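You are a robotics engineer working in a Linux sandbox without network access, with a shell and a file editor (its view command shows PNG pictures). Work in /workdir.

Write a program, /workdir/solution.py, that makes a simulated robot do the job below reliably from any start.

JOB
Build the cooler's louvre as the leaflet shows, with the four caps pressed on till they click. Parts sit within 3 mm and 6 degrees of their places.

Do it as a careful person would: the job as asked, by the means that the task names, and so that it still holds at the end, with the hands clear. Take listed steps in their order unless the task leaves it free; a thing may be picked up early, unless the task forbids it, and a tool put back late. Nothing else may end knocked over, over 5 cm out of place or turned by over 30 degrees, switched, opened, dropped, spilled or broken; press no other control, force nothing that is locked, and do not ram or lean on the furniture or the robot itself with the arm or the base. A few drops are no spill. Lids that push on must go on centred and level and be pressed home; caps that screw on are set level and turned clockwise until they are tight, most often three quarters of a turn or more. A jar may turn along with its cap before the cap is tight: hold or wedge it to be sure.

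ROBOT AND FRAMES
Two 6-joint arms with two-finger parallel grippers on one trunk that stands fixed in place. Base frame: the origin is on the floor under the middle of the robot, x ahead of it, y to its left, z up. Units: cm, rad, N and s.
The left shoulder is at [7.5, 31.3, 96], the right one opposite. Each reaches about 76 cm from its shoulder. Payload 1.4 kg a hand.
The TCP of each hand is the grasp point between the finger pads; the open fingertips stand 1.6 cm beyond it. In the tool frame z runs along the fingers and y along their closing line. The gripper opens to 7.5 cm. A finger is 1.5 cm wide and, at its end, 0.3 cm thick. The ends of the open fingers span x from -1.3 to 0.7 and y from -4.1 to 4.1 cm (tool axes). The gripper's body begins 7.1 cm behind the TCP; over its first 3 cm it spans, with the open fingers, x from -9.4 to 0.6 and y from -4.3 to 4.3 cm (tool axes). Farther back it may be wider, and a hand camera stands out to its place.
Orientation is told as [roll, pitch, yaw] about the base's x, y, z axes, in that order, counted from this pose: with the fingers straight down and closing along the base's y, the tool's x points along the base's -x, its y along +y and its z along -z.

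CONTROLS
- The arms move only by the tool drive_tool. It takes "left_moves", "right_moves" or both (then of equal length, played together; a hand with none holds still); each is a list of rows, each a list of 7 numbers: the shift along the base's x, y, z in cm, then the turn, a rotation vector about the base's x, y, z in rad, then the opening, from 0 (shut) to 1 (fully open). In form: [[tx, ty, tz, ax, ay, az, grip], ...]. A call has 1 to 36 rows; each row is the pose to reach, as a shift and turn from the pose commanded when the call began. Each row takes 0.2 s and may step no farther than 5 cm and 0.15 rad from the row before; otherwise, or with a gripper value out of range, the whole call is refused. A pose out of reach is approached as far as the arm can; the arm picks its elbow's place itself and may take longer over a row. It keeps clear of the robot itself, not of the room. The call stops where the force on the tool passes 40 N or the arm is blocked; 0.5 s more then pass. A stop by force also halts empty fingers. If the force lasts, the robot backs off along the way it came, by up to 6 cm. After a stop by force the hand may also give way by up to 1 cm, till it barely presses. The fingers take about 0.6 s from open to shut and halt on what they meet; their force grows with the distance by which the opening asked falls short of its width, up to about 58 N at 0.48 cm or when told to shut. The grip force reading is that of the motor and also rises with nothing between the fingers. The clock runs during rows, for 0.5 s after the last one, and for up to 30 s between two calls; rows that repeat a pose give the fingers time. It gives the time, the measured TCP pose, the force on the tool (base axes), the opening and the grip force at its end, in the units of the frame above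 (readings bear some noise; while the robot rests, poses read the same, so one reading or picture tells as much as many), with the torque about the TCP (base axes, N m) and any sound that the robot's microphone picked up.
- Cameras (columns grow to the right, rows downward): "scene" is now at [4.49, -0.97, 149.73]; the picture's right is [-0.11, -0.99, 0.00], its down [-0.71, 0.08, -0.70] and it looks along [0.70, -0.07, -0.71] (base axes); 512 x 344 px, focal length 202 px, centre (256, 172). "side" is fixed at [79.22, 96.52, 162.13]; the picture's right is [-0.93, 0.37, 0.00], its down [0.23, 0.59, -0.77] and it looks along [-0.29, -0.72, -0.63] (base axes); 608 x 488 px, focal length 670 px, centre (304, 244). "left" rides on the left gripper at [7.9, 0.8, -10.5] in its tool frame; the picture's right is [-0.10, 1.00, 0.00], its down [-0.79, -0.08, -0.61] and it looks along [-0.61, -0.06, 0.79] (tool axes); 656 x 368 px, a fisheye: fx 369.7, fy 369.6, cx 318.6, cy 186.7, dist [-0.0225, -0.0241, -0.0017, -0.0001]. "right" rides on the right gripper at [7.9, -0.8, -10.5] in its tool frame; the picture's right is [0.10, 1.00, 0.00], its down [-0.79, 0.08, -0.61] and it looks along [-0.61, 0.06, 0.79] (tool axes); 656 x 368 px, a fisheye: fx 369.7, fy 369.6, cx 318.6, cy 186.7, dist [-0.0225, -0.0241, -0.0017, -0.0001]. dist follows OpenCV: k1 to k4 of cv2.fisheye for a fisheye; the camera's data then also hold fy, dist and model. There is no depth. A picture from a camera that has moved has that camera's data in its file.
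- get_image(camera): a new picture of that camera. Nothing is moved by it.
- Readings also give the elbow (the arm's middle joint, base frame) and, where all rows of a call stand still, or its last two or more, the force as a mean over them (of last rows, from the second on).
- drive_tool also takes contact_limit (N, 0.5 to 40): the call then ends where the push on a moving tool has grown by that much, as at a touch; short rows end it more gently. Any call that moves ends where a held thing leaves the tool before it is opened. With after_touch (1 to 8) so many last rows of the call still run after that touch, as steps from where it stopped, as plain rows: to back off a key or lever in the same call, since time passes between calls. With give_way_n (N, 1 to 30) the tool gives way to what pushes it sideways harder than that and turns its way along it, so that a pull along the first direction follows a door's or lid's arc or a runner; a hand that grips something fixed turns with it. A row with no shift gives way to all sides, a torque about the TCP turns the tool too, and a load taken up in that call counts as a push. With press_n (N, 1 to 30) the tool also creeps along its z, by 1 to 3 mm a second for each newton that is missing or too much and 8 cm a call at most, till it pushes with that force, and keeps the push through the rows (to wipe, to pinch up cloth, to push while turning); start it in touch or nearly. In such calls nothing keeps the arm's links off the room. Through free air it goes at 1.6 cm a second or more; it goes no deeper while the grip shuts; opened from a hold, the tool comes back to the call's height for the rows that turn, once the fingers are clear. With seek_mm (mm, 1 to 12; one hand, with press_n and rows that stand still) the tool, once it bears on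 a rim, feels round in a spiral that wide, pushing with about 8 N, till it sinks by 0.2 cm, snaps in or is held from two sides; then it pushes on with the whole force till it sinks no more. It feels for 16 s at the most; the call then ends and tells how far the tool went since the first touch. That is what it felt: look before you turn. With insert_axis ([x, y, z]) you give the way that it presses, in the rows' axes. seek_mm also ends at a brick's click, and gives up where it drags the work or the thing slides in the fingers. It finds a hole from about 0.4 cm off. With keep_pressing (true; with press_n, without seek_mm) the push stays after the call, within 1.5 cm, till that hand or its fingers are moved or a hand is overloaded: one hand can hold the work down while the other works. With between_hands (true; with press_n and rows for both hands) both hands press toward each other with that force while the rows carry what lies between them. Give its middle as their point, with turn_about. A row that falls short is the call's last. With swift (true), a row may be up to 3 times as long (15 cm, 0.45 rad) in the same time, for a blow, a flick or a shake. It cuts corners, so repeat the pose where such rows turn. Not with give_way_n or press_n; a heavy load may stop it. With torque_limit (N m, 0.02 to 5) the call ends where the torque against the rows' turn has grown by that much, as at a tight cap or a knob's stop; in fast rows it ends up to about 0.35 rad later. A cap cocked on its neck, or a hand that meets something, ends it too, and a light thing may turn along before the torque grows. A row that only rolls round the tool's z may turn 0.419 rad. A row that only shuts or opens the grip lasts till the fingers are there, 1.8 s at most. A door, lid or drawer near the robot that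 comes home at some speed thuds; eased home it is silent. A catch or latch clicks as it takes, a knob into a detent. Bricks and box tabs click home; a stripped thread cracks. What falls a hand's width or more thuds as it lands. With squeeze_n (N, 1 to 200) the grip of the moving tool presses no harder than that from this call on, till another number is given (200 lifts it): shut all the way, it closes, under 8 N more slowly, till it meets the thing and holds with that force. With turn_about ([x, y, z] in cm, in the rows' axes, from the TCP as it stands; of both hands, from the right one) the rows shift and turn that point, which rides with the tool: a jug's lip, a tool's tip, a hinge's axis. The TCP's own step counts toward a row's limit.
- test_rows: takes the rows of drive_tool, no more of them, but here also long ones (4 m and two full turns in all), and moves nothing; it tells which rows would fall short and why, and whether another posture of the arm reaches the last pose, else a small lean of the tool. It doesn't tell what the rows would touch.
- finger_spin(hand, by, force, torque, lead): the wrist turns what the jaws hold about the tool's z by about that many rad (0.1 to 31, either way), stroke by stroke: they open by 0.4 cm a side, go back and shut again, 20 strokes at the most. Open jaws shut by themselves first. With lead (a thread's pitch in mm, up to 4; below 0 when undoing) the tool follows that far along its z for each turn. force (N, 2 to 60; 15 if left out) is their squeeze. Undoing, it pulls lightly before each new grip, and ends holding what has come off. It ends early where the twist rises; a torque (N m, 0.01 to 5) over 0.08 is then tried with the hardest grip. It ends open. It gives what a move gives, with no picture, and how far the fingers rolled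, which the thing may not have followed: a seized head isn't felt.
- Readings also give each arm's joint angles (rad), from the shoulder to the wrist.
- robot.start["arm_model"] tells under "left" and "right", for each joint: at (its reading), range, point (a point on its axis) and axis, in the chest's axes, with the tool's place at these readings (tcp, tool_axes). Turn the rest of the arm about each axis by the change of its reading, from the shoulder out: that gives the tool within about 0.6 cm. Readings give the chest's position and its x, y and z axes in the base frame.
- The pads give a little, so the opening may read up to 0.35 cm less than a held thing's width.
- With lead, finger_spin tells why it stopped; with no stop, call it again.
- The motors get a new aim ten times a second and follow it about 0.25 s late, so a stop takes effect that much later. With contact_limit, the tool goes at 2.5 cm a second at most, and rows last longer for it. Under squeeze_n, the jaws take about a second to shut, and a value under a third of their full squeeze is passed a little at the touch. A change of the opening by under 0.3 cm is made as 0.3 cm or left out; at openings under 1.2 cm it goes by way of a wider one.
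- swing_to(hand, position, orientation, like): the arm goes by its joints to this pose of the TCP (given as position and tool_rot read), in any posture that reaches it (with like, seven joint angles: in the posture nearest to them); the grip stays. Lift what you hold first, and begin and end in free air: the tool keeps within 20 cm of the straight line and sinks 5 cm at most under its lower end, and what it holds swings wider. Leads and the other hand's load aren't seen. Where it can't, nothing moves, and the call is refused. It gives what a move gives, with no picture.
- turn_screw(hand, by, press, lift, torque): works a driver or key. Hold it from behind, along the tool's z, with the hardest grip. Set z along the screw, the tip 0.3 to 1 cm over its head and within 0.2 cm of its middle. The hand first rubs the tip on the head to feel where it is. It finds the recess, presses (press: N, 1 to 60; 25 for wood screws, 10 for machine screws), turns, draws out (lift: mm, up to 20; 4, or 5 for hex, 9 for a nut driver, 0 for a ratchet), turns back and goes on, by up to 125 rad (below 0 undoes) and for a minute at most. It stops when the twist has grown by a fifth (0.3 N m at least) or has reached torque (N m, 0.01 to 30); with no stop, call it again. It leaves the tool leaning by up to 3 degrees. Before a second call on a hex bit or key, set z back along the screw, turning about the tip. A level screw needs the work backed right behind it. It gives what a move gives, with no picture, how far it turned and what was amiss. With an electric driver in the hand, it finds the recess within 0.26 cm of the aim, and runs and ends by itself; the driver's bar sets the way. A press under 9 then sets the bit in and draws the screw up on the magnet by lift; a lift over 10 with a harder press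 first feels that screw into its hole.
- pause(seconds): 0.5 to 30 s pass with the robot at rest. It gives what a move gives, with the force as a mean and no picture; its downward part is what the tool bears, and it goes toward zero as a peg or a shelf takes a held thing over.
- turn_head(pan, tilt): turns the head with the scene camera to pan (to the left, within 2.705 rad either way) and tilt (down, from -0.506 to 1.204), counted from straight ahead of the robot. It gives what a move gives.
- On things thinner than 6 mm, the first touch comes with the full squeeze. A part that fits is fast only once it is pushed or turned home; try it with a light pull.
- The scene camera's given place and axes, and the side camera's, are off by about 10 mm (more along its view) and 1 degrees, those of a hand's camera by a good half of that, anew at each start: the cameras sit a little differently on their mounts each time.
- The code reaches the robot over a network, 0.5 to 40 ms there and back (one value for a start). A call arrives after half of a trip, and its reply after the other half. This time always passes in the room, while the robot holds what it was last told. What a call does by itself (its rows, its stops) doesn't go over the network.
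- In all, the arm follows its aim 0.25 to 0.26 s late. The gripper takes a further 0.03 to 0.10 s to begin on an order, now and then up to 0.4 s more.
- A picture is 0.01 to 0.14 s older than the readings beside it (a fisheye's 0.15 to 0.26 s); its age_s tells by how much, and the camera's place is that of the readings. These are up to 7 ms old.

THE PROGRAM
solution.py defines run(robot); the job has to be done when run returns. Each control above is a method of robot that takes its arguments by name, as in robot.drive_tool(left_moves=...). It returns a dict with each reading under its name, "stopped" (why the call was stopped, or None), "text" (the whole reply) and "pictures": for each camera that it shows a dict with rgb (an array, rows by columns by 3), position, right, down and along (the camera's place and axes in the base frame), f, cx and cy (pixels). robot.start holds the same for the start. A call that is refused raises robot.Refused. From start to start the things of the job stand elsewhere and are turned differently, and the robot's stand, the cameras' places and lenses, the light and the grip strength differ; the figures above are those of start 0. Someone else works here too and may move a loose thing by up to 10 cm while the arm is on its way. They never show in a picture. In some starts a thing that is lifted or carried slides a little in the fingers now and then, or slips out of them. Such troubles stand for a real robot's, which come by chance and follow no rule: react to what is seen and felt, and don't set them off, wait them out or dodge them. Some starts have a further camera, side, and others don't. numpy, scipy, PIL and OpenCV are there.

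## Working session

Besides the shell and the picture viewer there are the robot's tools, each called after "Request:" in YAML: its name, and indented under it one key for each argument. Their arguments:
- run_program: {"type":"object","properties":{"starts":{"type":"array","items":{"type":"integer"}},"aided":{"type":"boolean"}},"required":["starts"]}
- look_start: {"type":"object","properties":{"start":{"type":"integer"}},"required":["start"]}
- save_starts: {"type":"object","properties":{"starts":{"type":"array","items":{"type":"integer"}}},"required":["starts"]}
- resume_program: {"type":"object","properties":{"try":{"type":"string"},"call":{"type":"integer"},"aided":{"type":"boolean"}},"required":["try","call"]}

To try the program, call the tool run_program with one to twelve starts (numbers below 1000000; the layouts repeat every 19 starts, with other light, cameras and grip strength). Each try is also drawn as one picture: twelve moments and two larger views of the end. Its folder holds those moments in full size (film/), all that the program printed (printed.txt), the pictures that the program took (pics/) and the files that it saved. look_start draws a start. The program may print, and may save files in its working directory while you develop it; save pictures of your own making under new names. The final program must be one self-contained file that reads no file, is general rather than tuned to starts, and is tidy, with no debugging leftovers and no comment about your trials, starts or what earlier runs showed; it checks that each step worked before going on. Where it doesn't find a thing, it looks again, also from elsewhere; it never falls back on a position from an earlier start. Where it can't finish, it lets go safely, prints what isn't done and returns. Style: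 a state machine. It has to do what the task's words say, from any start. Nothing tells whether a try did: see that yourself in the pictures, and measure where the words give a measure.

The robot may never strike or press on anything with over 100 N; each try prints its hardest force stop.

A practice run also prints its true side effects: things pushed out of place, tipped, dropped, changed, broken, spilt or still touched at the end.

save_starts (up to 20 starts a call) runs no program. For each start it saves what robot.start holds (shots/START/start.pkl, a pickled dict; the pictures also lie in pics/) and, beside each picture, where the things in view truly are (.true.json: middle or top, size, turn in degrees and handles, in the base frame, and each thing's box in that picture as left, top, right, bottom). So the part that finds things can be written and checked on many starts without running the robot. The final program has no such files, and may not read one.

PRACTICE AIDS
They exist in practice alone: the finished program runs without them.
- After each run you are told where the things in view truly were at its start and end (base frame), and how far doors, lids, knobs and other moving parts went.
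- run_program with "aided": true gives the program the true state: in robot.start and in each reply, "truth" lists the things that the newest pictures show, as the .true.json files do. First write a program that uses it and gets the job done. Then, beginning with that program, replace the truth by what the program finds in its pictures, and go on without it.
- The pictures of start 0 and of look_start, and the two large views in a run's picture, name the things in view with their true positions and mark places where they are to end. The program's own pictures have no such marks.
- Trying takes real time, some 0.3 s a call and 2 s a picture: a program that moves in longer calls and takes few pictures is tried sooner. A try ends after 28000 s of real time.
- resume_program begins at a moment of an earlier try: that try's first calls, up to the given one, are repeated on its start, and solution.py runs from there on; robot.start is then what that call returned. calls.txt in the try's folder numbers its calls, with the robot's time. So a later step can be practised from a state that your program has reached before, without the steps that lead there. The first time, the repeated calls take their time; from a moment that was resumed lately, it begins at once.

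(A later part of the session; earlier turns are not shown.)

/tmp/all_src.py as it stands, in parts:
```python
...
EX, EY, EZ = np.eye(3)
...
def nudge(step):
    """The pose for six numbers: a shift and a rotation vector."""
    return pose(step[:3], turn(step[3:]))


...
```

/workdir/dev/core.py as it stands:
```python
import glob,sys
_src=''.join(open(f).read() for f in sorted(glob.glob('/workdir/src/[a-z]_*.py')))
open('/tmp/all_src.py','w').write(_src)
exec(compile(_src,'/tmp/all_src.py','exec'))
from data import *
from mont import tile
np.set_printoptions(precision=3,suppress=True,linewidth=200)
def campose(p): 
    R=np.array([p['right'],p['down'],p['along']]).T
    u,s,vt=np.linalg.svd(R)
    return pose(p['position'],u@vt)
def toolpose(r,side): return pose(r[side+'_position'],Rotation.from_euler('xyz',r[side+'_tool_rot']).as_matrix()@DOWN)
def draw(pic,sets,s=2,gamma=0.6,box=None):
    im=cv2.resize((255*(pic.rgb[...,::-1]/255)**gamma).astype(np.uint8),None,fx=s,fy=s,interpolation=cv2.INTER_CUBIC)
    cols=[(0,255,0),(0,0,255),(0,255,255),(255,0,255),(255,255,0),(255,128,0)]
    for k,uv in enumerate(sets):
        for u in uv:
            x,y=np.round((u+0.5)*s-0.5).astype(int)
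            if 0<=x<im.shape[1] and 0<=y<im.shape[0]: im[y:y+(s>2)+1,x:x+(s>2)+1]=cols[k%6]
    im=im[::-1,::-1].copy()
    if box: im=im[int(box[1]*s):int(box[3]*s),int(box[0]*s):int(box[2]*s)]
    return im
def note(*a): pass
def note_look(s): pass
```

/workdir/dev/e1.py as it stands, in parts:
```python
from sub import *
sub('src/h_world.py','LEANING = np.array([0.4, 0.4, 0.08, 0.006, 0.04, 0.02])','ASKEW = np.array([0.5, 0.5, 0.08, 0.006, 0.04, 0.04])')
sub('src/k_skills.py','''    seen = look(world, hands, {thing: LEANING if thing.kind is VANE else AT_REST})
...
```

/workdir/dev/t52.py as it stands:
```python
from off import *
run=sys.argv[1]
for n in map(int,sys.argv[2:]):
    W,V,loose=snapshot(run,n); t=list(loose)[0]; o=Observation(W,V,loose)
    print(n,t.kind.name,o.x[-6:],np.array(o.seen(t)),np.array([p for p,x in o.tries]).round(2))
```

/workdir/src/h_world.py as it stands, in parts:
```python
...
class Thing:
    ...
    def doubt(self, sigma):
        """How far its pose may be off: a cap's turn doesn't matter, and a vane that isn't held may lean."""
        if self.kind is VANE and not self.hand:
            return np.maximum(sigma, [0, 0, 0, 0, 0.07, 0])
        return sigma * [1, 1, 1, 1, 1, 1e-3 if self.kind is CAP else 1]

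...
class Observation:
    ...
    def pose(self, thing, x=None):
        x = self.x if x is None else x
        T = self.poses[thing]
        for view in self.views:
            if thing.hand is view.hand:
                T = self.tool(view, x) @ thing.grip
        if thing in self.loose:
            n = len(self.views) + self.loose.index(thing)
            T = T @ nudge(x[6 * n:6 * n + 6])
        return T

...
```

```bash
cd /workdir/dev; cat > /tmp/e.py <<'E'
from sub import *
sub('src/h_world.py','[0, 0, 0, 0, 0.07, 0]','[0, 0, 0, 0, 0.12, 0]')
sub('src/h_world.py','''            n = len(self.views) + self.loose.index(thing)
            T = T @ nudge(x[6 * n:6 * n + 6])''','''            n, pivot = len(self.views) + self.loose.index(thing), 0.75 * thing.kind.hull[-1, 2] * EZ
            T = T @ pose(pivot) @ nudge(x[6 * n:6 * n + 6]) @ pose(-pivot)''')
E
python3 - < /tmp/e.py; python3 t52.py 027_start158 124 126 178 180 224 227 253 256 280 284 310 312 335 337 360 362; awk '/^\[421\]/{f=1} f' ../runs/027_start89/notes.txt | head -40 | cut -c1-170; cat t40.py
```

```text
124 vane [-0.052 -0.214 -0.012  0.002 -0.095 -0.002] [  0.93 263.  ] [1.22 1.2 ]
126 vane [ 0.046 -0.124  0.039  0.003 -0.011  0.   ] [  0.779 332.   ] [0.88 1.01]
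178 vane [ 0.017 -0.064 -0.034  0.002 -0.125 -0.   ] [  0.887 157.   ] [1.14 1.01]
180 vane [0.063 0.242 0.001 0.    0.006 0.004] [  0.768 331.   ] [0.93 0.94]
224 vane [ 0.312 -0.209 -0.041  0.    -0.169  0.008] [  0.709 235.   ] [0.98 0.56]
227 vane [ 0.002  0.047 -0.016  0.002  0.001 -0.001] [  0.778 357.   ] [0.96 0.96]
253 vane [ 0.387 -0.063 -0.028  0.001 -0.01   0.002] [  0.743 292.   ] [1.03 0.4 ]
256 vane [ 0.071  0.148 -0.018 -0.002 -0.007  0.005] [  0.657 342.   ] [0.78 0.95 0.95 0.93 0.88 0.97 0.78]
280 vane [ 0.728  0.226  0.014 -0.    -0.241  0.007] [  0.818 214.   ] [1.08 0.36]
284 vane [-0.042  0.215 -0.015  0.002  0.175  0.003] [  0.866 323.   ] [0.91 0.81 0.77 1.07]
310 vane [ 1.009  0.173 -0.004  0.001 -0.2    0.014] [  0.798 199.   ] [1.04 0.48]
312 vane [-0.091  0.08  -0.05   0.001  0.173  0.005] [  0.834 323.   ] [0.85 0.84 0.94 1.05]
335 vane [-0.173  0.039 -0.01   0.    -0.138  0.024] [  0.868 274.   ] [1.15 0.59]
337 vane [ 0.21   0.147 -0.079 -0.002 -0.186  0.003] [  0.783 322.   ] [1.06 1.  ]
360 vane [ 0.668  0.236  0.003 -0.002 -0.227  0.024] [  0.836 299.   ] [1.09 0.59]
362 vane [ 0.201  0.772 -0.04  -0.002 -0.197 -0.   ] [  0.742 320.   ] [0.98 0.89]
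[421] STATE carry
[425]   look r:F0.78/261 L0.37/1079 t0.80/359 l:F0.80/700 L0.74/1236 t0.91/337 c0.98 x [ 0.38 -0.09 -0.14  0.   -0.34 -0.07  0.11 -0.08 -0.14]
[425] STATE set_in
[433] home 8 [0.11 0.04 0.02]
[435]   look r:F0.00/0 L0.00/0 t0.81/359 l:F0.80/700 L0.77/1218 t0.84/346 c0.98 x [ 0.11 -0.05  0.06  0.   -0.13 -0.02 -0.04 -0.01  0.01]
[435] line keeper strip [-0.08 -0.01 -0.03 -0.02 -0.01  0.  ] [ 0.4 -0.6 -0.3]
[436] home 1 [0.02 0.03 0.15]
[438]   look r:F0.00/0 L0.00/0 t0.82/361 l:F0.80/700 L0.77/1226 t0.78/338 c0.97 x [ 0.31  0.12 -0.11 -0.   -0.02  0.01 -0.1  -0.    0.02]
[438] line keeper strip [-0.4   0.08  0.04 -0.    0.   -0.  ] [-0.3  0.5  0.5]
[440] home 2 [0.04 0.04 0.04]
[442]   look r:F0.00/0 L0.00/0 t0.80/359 l:F0.82/700 L0.77/1227 t0.84/338 c0.97 x [ 0.2   0.14 -0.03 -0.01 -0.03 -0.02 -0.07  0.01  0.  ]
[442] line keeper strip [-0.22  0.08 -0.1   0.   -0.   -0.  ] [3.6 1.7 0. ]
[446] home 4 [0.04 0.01 0.05]
[448]   look r:F0.00/0 L0.00/0 t0.79/359 l:F0.81/700 L0.77/1229 t0.84/338 c0.97 x [ 0.1  -0.04 -0.03 -0.02  0.02 -0.01 -0.05  0.    0.01]
[448] line keeper strip [-0.14 -0.02  0.03 -0.   -0.01 -0.  ] [-1.  -0.4 -0.4]
[449] lower 0.38 [ 0.04 -0.24  0.82 -0.01  0.   -0.  ] [-4.3 -3.   0.4]
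[451]   look r:F0.00/0 L0.00/0 t0.79/359 l:F0.81/700 L0.78/1225 t0.92/346 c0.98 x [-0.12  0.08 -0.06  0.04 -0.04  0.02  0.02  0.    0.  ]
[451] HELD UP [ 0.15 -0.11  2.06  0.   -0.    0.  ] [-4.3 -3.   0.4]
[455] home 4 [0.01 0.04 0.15]
[457]   look r:F0.77/188 L0.34/998 t0.78/360 l:F0.81/700 L0.78/1230 t0.90/344 c0.98 x [ 0.37 -0.02 -0.04  0.    0.08  0.01  0.21 -0.01 -0.01]
[457] line keeper strip [-0.13 -0.08  0.06 -0.01  0.   -0.01] [-1.8 -1.4 -0.6]
[465] home 8 [0.04 0.11 0.11]
[467]   look r:F0.78/180 L0.35/1004 t0.79/363 l:F0.80/700 L0.77/1230 t0.86/336 c0.98 x [ 0.08  0.08 -0.06 -0.    0.01 -0.01  0.04  0.    0.  ]
[467] line keeper strip [ 0.05  0.11  0.09  0.   -0.    0.  ] [-0.1  0.   0.2]
[475] home 8 [0.17 0.09 0.72]
[477]   look r:F0.00/0 L0.00/0 t0.83/360 l:F0.79/700 L0.78/1216 t0.92/338 c0.98 x [-0.01 -0.12  0.07  0.02 -0.08  0.   -0.02 -0.   -0.02]
[477] line keeper strip [-0.06  0.01 -0.69  0.02 -0.   -0.  ] [-0.7  0.  -0.7]
[485] home 8 [0.08 0.01 0.09]
[487]   look r:F0.80/183 L0.36/981 t0.78/362 l:F0.79/700 L0.77/1229 t0.92/335 c0.99 x [-0.3  -0.    0.   -0.03  0.13  0.01  0.04  0.01  0.02]
[487] line keeper strip [ 0.33  0.1   0.19 -0.01 -0.01  0.01] [-0.5  0.2 -0.6]
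[488] lower 0.54 [ 0.12 -0.08  0.97 -0.01 -0.    0.01] [-0.7 -0.8  1.1]
[490]   look r:F0.00/0 L0.00/0 t0.78/359 l:F0.80/700 L0.78/1220 t0.92/343 c0.98 x [-0.15  0.02  0.12  0.02 -0.05 -0.01  0.02 -0.01 -0.02]
[490] HELD UP [ 0.32 -0.09  2.08 -0.    0.    0.01] [-0.7 -0.8  1.1]
[497] home 7 [0.03 0.03 0.17]
[499]   look r:F0.76/178 L0.35/975 t0.76/361 l:F0.80/700 L0.76/1220 t0.83/335 c0.99 x [ 0.03 -0.04 -0.03 -0.02  0.09  0.01 -0.04  0.    0.02]
[499] line keeper strip [-0.11 -0.02 -0.11 -0.01 -0.01  0.01] [-1.7 -1.4 -0.8]
[507] home 8 [0.05 0.16 0.09]
[509]   look r:F0.00/0 L0.00/0 t0.74/359 l:F0.80/700 L0.78/1223 t0.77/334 c0.99 x [ 0.19  0.03 -0.02 -0.   -0.02  0.03 -0.06  0.    0.01]
[509] line keeper strip [-0.41 -0.03 -0.12 -0.   -0.01  0.  ] [-1.4 -2.2 -0.5]
[517] home 8 [0.17 0.02 0.29]
from core import *
r,side,a,b=sys.argv[1],sys.argv[2],int(sys.argv[3]),int(sys.argv[4])
L=pickle.load(open(f'/workdir/runs/{r}/log.pkl','rb'))
aim=toolpose(L[0][2],side)
for n,(name,kw,rep) in enumerate(L):
    if name=='drive_tool' and side+'_moves' in kw:
        rows=kw[side+'_moves']; aim=changed(aim,np.array(rows[-1][:6])); read=toolpose(rep,side)
        if a<=n<=b:
            ja,sp=inverse(side,aim); jr=inverse(side,read)[0]
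            print(n,len(rows),'aim',ja.round(3),sp.round(2),'read-aim',(jr-ja).round(3),change(aim,read)[:3].round(2),rep['text'].split('\n')[0][:60] if 'reach' in rep['text'] else '')
        if rep['stopped'] or 'out of reach' in rep['text']: aim=read
```

```bash
cd /workdir/dev; python3 t40.py 027_start89 right 426 488
```

```text
426 14 aim [0.629 1.191 0.5   0.689 0.019 1.124] 1.61 read-aim [-0.003 -0.002 -0.003  0.015  0.006 -0.007] [-0.11 -0.22 -0.02] 
427 14 aim [0.629 1.19  0.508 0.681 0.021 1.126] 1.66 read-aim [-0.003 -0.006 -0.     0.012  0.005 -0.005] [-0.07 -0.17  0.17] 
428 14 aim [0.629 1.191 0.512 0.678 0.023 1.126] 1.68 read-aim [-0.004 -0.01   0.027 -0.011  0.004 -0.008] [-0.12 -0.34 -0.3 ] 
429 14 aim [0.629 1.194 0.501 0.686 0.024 1.127] 1.61 read-aim [-0.002 -0.004  0.01  -0.     0.004 -0.011] [-0.13 -0.16 -0.18] 
430 14 aim [0.628 1.192 0.503 0.686 0.024 1.13 ] 1.62 read-aim [-0.002 -0.015  0.025 -0.012  0.004 -0.006] [-0.07 -0.15  0.15] 
431 14 aim [0.628 1.196 0.497 0.691 0.025 1.128] 1.59 read-aim [-0.004 -0.008  0.006  0.004  0.009 -0.009] [-0.06 -0.13  0.19] 
432 14 aim [0.629 1.195 0.503 0.687 0.023 1.129] 1.63 read-aim [-0.006 -0.008  0.006  0.009  0.006 -0.005] [-0.03 -0.35  0.11] 
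433 14 aim [0.63  1.195 0.506 0.682 0.023 1.128] 1.64 read-aim [-0.003 -0.016  0.025 -0.008  0.007 -0.007] [-0.13 -0.2   0.12] 
436 14 aim [0.63  1.228 0.426 0.75  0.029 1.122] 1.17 read-aim [-0.003 -0.001 -0.012  0.021  0.006 -0.006] [-0.06 -0.18  0.22] 
439 14 aim [0.634 1.262 0.356 0.789 0.028 1.119] 0.81 read-aim [-0.003 -0.013  0.024 -0.007  0.005 -0.004] [-0.11 -0.22 -0.06] 
440 14 aim [0.634 1.264 0.348 0.796 0.029 1.119] 0.78 read-aim [-0.003 -0.008  0.01   0.001  0.007 -0.008] [-0.05 -0.16  0.09] 
443 14 aim [0.638 1.283 0.308 0.815 0.024 1.119] 0.61 read-aim [-0.003 -0.014  0.031 -0.01   0.007 -0.004] [-0.18 -0.21 -0.24] 
444 14 aim [0.637 1.285 0.3   0.819 0.024 1.118] 0.58 read-aim [-0.003 -0.008  0.024 -0.007  0.007 -0.008] [-0.15 -0.21 -0.33] 
445 14 aim [0.637 1.283 0.3   0.82  0.023 1.119] 0.58 read-aim [-0.004 -0.02   0.049 -0.02   0.009 -0.005] [-0.21 -0.32 -0.39] 
446 14 aim [0.638 1.288 0.286 0.827 0.022 1.118] 0.53 read-aim [-0.004 -0.015  0.034 -0.012  0.01  -0.009] [-0.16 -0.24 -0.24] 
449 5 aim [0.64  1.318 0.26  0.831 0.021 1.116] 0.44 read-aim [-0.004 -0.009  0.01  -0.002  0.003 -0.005] [ 0.07 -0.2   0.21] 
452 15 aim [0.641 1.305 0.256 0.842 0.011 1.12 ] 0.42 read-aim [-0.004 -0.02   0.046 -0.021  0.005 -0.008] [-0.11 -0.29 -0.27] 
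453 14 aim [0.641 1.306 0.252 0.845 0.013 1.12 ] 0.41 read-aim [-0.002  0.003 -0.001  0.006  0.004 -0.006] [-0.1  -0.11 -0.26] 
454 14 aim [0.64  1.297 0.273 0.834 0.014 1.12 ] 0.48 read-aim [-0.003 -0.003  0.013 -0.001  0.008 -0.001] [-0.1  -0.18 -0.31] 
455 14 aim [0.64  1.294 0.277 0.831 0.013 1.117] 0.49 read-aim [-0.002 -0.008  0.018 -0.004  0.004 -0.003] [-0.11 -0.14 -0.13] 
458 14 aim [0.64  1.302 0.258 0.847 0.024 1.121] 0.43 read-aim [-0.005  0.     0.01   0.002  0.008 -0.008] [-0.09 -0.31 -0.49] 
459 14 aim [0.641 1.298 0.262 0.844 0.023 1.123] 0.44 read-aim [-0.005 -0.012  0.04  -0.013  0.007 -0.011] [-0.23 -0.38 -0.64] 
460 14 aim [0.641 1.303 0.249 0.849 0.022 1.126] 0.4 read-aim [-0.002 -0.01   0.016 -0.001  0.007 -0.009] [-0.14 -0.11 -0.01] 
461 14 aim [0.639 1.304 0.262 0.843 0.022 1.126] 0.44 read-aim [-0.003 -0.01   0.041 -0.027  0.007 -0.008] [-0.08 -0.18 -0.61] 
462 15 aim [0.641 1.307 0.23  0.872 0.022 1.125] 0.34 read-aim [-0.002  0.009  0.002  0.006  0.006 -0.007] [-0.2  -0.21 -0.81] 
463 14 aim [0.64  1.297 0.252 0.855 0.022 1.125] 0.41 read-aim [-0.003  0.     0.007  0.004  0.002 -0.009] [-0.1  -0.27 -0.39] 
464 14 aim [0.64  1.295 0.261 0.847 0.024 1.125] 0.44 read-aim [-0.004 -0.012  0.023 -0.005  0.004 -0.007] [-0.07 -0.26 -0.05] 
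465 14 aim [0.641 1.306 0.254 0.847 0.025 1.124] 0.42 read-aim [-0.002 -0.006  0.004  0.006  0.005 -0.009] [-0.09 -0.14  0.07] 
468 14 aim [0.641 1.318 0.233 0.857 0.021 1.126] 0.35 read-aim [-0.003 -0.019  0.049 -0.025  0.005 -0.005] [-0.12 -0.24 -0.35] 
469 14 aim [0.641 1.324 0.216 0.869 0.02  1.125] 0.3 read-aim [-0.005 -0.006  0.022 -0.01   0.006 -0.007] [ 0.   -0.28 -0.37] 
470 14 aim [0.642 1.319 0.221 0.868 0.02  1.125] 0.32 read-aim [-0.004 -0.014  0.045 -0.021  0.008 -0.004] [-0.14 -0.28 -0.61] 
471 14 aim [0.642 1.321 0.212 0.873 0.019 1.124] 0.29 read-aim [-0.001 -0.014  0.027 -0.008  0.007 -0.002] [-0.16 -0.09 -0.11] 
472 14 aim [0.641 1.321 0.217 0.869 0.018 1.123] 0.3 read-aim [-0.005 -0.022  0.062 -0.031  0.005 -0.005] [-0.13 -0.39 -0.61] 
473 14 aim [0.642 1.327 0.2   0.879 0.019 1.123] 0.26 read-aim [-0.002  0.005 -0.01   0.01   0.007 -0.003] [-0.05 -0.06 -0.11] 
474 14 aim [0.641 1.316 0.228 0.863 0.019 1.123] 0.33 read-aim [-0.004 -0.001 -0.007  0.01   0.01  -0.002] [ 0.03 -0.11  0.2 ] 
475 14 aim [0.642 1.31  0.255 0.847 0.015 1.121] 0.42 read-aim [-0.003 -0.01   0.035 -0.021  0.008 -0.004] [-0.08 -0.17 -0.47] 
478 15 aim [0.646 1.277 0.303 0.82  0.006 1.125] 0.59 read-aim [-0.005 -0.012  0.049 -0.027  0.004 -0.011] [-0.16 -0.38 -0.86] 
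479 14 aim [0.647 1.283 0.28  0.831 0.01  1.132] 0.51 read-aim [-0.004 -0.018  0.023 -0.002  0.009 -0.003] [-0.08 -0.21  0.27] 
480 14 aim [0.646 1.286 0.312 0.803 0.005 1.124] 0.63 read-aim [-0.005  0.001  0.016 -0.007  0.005 -0.01 ] [-0.04 -0.35 -0.63] 
481 15 aim [0.648 1.269 0.316 0.809 0.009 1.13 ] 0.64 read-aim [-0.006 -0.008  0.027 -0.01   0.01  -0.007] [-0.07 -0.35 -0.48] 
482 14 aim [0.648 1.273 0.312 0.81  0.007 1.129] 0.63 read-aim [-0.003  0.008  0.005  0.007  0.006 -0.004] [-0.2  -0.29 -0.85] 
483 14 aim [0.647 1.267 0.32  0.803 0.007 1.127] 0.66 read-aim [-0.003 -0.013  0.04  -0.015  0.004 -0.005] [-0.21 -0.33 -0.54] 
484 14 aim [0.646 1.274 0.307 0.809 0.009 1.127] 0.61 read-aim [-0.005 -0.003 -0.001  0.009  0.008 -0.007] [-0.01 -0.22  0.08] 
485 14 aim [0.647 1.272 0.335 0.792 0.006 1.128] 0.72 read-aim [-0.004 -0.014  0.018 -0.003  0.009 -0.005] [-0.03 -0.19  0.18] 
488 5 aim [0.643 1.297 0.315 0.799 0.002 1.122] 0.64 read-aim [-0.004 -0.028  0.038 -0.02   0.01   0.002] [ 0.05 -0.08  0.6 ] 
```

```bash
cd /workdir && ls && wc -l src/*.py && cat build.py && ls runs | tail -20
```

```text
build.py
dev
keep
pics
runs
shots
solution.py
src
start0
summ.py
    97 src/a_geom.py
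   102 src/b_shape.py
   105 src/c_view.py
   150 src/d_fit.py
    64 src/e_kin.py
   106 src/f_parts.py
   260 src/g_hand.py
   231 src/h_world.py
   230 src/i_find.py
   333 src/j_plan.py
    69 src/j_sweep.py
   294 src/k_skills.py
   297 src/l_job.py
  2338 total
import sys,glob
src=''.join(open(f).read() for f in sorted(glob.glob('/workdir/src/[a-z]_*.py')))
if len(sys.argv)==1: src=''.join(l for l in src.splitlines(True) if not l.rstrip().endswith('#D'))
for f in sys.argv[1:]: src+='\n'+(open(f).read() if f.endswith('.py') else f)
open('/workdir/solution.py','w').write(src.rstrip()+'\n')
compile(src,'solution.py','exec'); print(len(src.split('\n')),'lines')
025_start109
025_start110
025_start111
025_start116
025_start117
025_start140
025_start89
026_start140
026_start89
027_start152
027_start153
027_start156
027_start157
027_start158
027_start159
027_start160
027_start89
sol_015.py
sol_016.py
sol_018.py
```

```bash
cd /workdir && cat src/h_world.py
```

```text
# ---------------------------------------------------------------- what is where

CAMERA_SIGMA = np.array([0.3, 0.3, 0.3, 0.012, 0.012, 0.012])
AT_REST = np.array([0.4, 0.4, 0.08, 0.006, 0.006, 0.02])
ASKEW = np.array([0.5, 0.5, 0.2, 0.015, 0.04, 0.04])
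IN_HAND = np.array([0.15, 0.15, 0.15, 0.03, 0.03, 0.03])
CAP_IN_HAND = np.array([0.15, 0.15, 0.15, 0.012, 0.012, 0.012])
LANDMARK = {FRAME: 1.0, VANE: 0.2, LINK_BAR: 0.3, STRIP: 0.5, CAP: 0.3}       # how far a seated part is trusted


class Thing:
    """T is its pose; while a hand holds it, grip is its pose in the tool's axes."""

    def __init__(self, kind, T, place=None):
        self.kind, self._T, self.place = kind, T, place
        self.hand = self.grip = None
        self.misses = 0

    @property
    def T(self):
        return self.hand.T @ self.grip if self.hand else self._T

    @T.setter
    def T(self, T):
        if self.hand:
            self.grip = inv(self.hand.T) @ T
        self._T = T

    @property
    def seated(self):
        return getattr(self.place, "seat", False)

    def doubt(self, sigma):
        """How far its pose may be off: a cap's turn doesn't matter, and a vane that isn't held may lean."""
        if self.kind is VANE and not self.hand:
            return np.maximum(sigma, [0, 0, 0, 0, 0.12, 0])
        return sigma * [1, 1, 1, 1, 1, 1e-3 if self.kind is CAP else 1]

    def held_by(self, hand):
        T = self.T
        if self.hand:
            self.hand.load = None
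        self.hand = hand
        if hand:
            hand.load = self
        self.T = T


class Observation:
    """Fits the frame and the loose things (thing: sigma) to pictures that were taken together."""

    def __init__(self, world, views, loose, anchored=True, wide=1.0):
        self.world, self.views, self.loose = world, views, list(loose)
        self.shown = [t for t in world.things if t.kind.shape] + [t for t in loose if t not in world.things]
        self.poses = {thing: thing.T for thing in self.shown}
        self.landmarks = [t for t in self.shown if t is world.frame or t.seated and t not in loose]
        self.tools = {hand: hand.T for hand in world.hands}
        self.sigma = np.concatenate([CAMERA_SIGMA * wide] * len(views) + [t.doubt(sigma) for t, sigma in loose.items()])
        x = np.zeros(len(self.sigma))
        self.anchors = set()
        for n in range(len(views) if anchored and world.frame else 0):
            x = self._anchor(x, n)
        self.fit, self.plainness = None, -np.inf
        self._try(self._homed(x, 0))
        for attempt in range(6 * bool(loose)):
            self._try(self._homed(x, attempt) if attempt else x)
            if all(quality > 0.7 or points < 25 for quality, points in (self.seen(t, [v]) for t in loose for v in views)):
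                break
        for n, thing in enumerate(self.loose, len(views)):
            shift = self._lengthwise(thing) if len(views) > 1 and thing.kind is not CAP else 0
            if np.linalg.norm(shift) > 0.12:
                x = self.fit.x.copy()
                x[6 * n:6 * n + 3] += shift
                self.sigma[6 * n:6 * n + 3] += 2 * np.abs(shift)
                self._try(x, 0.0)
        self.x = self.fit.x

    def _homed(self, x, seed):
        """x with each loose thing brought roughly onto the pictures; with a seed, from a chance pose near its own."""
        for n, thing in enumerate(self.loose, len(self.views)):
            sigma, used = self._block(n), {(view, thing) for view in self.views}
            if not (self.anchors or thing.hand):
                sigma[6 * n:6 * n + 6] = np.hypot(sigma[6 * n:6 * n + 6], self.sigma[:6])
            if seed:
                x, sigma = x + sigma * np.random.default_rng(seed).standard_normal(len(x)), 0.5 * sigma
            x = home_in(lambda y: self.scene(y, used), x, sigma, 1500 if seed else 4000)
        return x

    def _try(self, x, gain=0.03):
        """Fits from x on; the new fit is kept if the loose things show more plainly by it."""
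        before, used = self.fit, self.anchors | {(view, thing) for view in self.views for thing in self.loose}
        self.fit = Fit(lambda y: self.scene(y, used), self.sigma, x)
        strain = ((self.fit.x / self.sigma)[6 * len(self.views):] ** 2).sum()
        plainness = sum(self.seen(thing)[0] + 0.3 * self.colour(thing) for thing in self.loose) - 0.004 * strain
        self.tries = getattr(self, "tries", []) + [(plainness, self.fit.x)]  #D
        if plainness > self.plainness + gain:
            self.plainness = plainness
        else:
            self.fit = before

    def _lengthwise(self, thing):
        """How far along its length a long thing lies from its fit, as told by its ends."""
        shifts = span(1.8, 0.04)
        score = sum(sight.ends_score(self.fit.sights, thing.kind.axis, shifts) for sight in self.sights_of(thing))
        plain = score.max() > 1.15 * score[len(shifts) // 2] + 6
        return plain * shifts[np.argmax(score)] * thing.kind.axis

    def sights_of(self, thing):
        return [sight for sight in self.fit.sights if sight.used and sight.key[1] is thing]

    def _block(self, n):
        return self.sigma * (np.arange(len(self.sigma)) // 6 == n)

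    def _anchor(self, x, n):
        """Sets one camera by the frame and what sits in it, if enough of them shows."""
        used = {(self.views[n], thing) for thing in self.landmarks}
        sights = self.scene(x, used)
        if sum(len(sight.outline(sights)[0]) for sight in sights if sight.used) < 90:
            return x
        block = np.eye(len(x))[6 * n:6 * n + 6]
        rest, best = x - block.T @ block @ x, None
        for scale in (1, 3):
            found = home_in(lambda y: self.scene(y, used), x, self._block(n) * scale, 4000 * scale)
            fit = Fit(lambda y: self.scene(rest + y @ block, used), self.sigma[:6] * scale, block @ found, (5, 4, 3))
            best = max(fit, best or fit, key=lambda fit: fit.quality)
            if best.quality > 0.58:
                break
        if best.quality < 0.42:
            return x
        self.anchors |= used
        return rest + best.x @ block

    def tool(self, view, x=None):
        n = self.views.index(view)
        return view.tool @ nudge((self.x if x is None else x)[6 * n:6 * n + 6])

    def pose(self, thing, x=None):
        x = self.x if x is None else x
        T = self.poses[thing]
        for view in self.views:
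            if thing.hand is view.hand:
                T = self.tool(view, x) @ thing.grip
        if thing in self.loose:
            n, pivot = len(self.views) + self.loose.index(thing), 0.75 * thing.kind.hull[-1, 2] * EZ
            T = T @ pose(pivot) @ nudge(x[6 * n:6 * n + 6]) @ pose(-pivot)
        return T

    def scene(self, x, used):
        sights = []
        placed = {thing: self.pose(thing, x) for thing in self.shown}
        tools = {**self.tools, **{view.hand: self.tool(view, x) for view in self.views}}
        for view in self.views:
            back = inv(self.tool(view, x) @ view.hand.mount)
            for thing, T in placed.items():
                look = (None, LANDMARK[thing.kind]) if thing in self.landmarks else (thing.kind.colour, 1.0)
                sights.append(Sight(view.picture, thing.kind.shape, back @ T, (view, thing) in used, 0.03, *look))
                sights[-1].key = view, thing
            sights += view.gripper()
            other = self.world.other(view.hand)
            if view.joints is view.hand.joints:
                sights += gripper_sights(view.picture, back @ tools[other], other.width)
                sights.append(Sight(view.picture, BODY_SHAPE, back @ tools[other], False, 0.2))
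        return sights

    def seen(self, thing, views=None):
        """The share of a thing's visible edges that were found, and how many edge points are visible."""
        pick = [getattr(s, "key", None) in [(view, thing) for view in views or self.views] for s in self.fit.sights]
        count = self.fit.count[pick].sum()
        return self.fit.match[pick] @ self.fit.count[pick] / max(count, 1), count

    def colour(self, thing, halo=0.0):
        """How well the thing's inside shows its colour; with halo, a ring of that radius about its middle."""
        values = [[]]
        for sight in self.sights_of(thing):
            points = sight.shape.core
            if halo:
                middle = points.mean(0)
                points = Shape.circle(middle, inv(sight.T)[:3, 3] - middle, halo, np.arange(24) * np.pi / 12)[0]
            points = points[sight.in_view(points, self.fit.sights)]
            if len(points):
                values.append(sight.picture.sample(sight.picture.likeness(thing.kind.colour), sight.pixels(points)))
        values = np.concatenate(values)
        return values.mean() if len(values) else 0.0

    def shows(self, thing):
        """Whether the thing is plainly there where it was fitted: by edges and colour, or, as colours
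        tell little in shade, by its edges alone if it was expected there."""
        (quality, points), colour = self.seen(thing), self.colour(thing)
        plain = quality > 0.45 and colour - (2.5 * self.colour(thing, 1.8) if thing.kind is CAP else 0) > 0.4
        expected = quality > 0.55 and thing in self.world.things and (thing.kind is not CAP or colour > 0.4)
        return points > 25 and (plain or expected)

    def adopt(self, things=None):
        """Takes the fitted poses as the truth about the hands and these things."""
        found = {thing: self.pose(thing) for thing in (self.loose if things is None else things)}
        for n, view in enumerate(self.views):
            hand, T = view.hand, self.tool(view)
            if self.seen(self.world.frame, [view])[1] > 150 and self.seen(self.world.frame, [view])[0] > 0.45:
                hand.model.learn(hand.side, view.joints, T, self.fit.covariance[6 * n:6 * n + 6, 6 * n:6 * n + 6])
            if view.joints is hand.joints:
                hand.residual = inv(hand.pose_at(hand.joints)) @ T
        for thing, T in found.items():
            thing.T = T


class World:
    def __init__(self, robot):
        model = ArmModel()
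        self.hands = [Hand(robot, side, model) for side in ("left", "right")]
        self.things, self.lost, self.frame, self.bench = [], [], None, None

    @property
    def table(self):
        return self.frame.T[2, 3] - BOARD

    def all(self, kind):
        return [thing for thing in self.things if thing.kind is kind]

    def forget(self, thing):
        """Strikes out a thing that is not where it was thought to be."""
        thing.held_by(None)
        self.things.remove(thing)
        self.lost.append(thing)

    def other(self, hand):
        return self.hands[hand is self.hands[0]]

    def resting(self, kind, place, yaw):
        return level([place[0], place[1], self.table + kind.foot], yaw)
```

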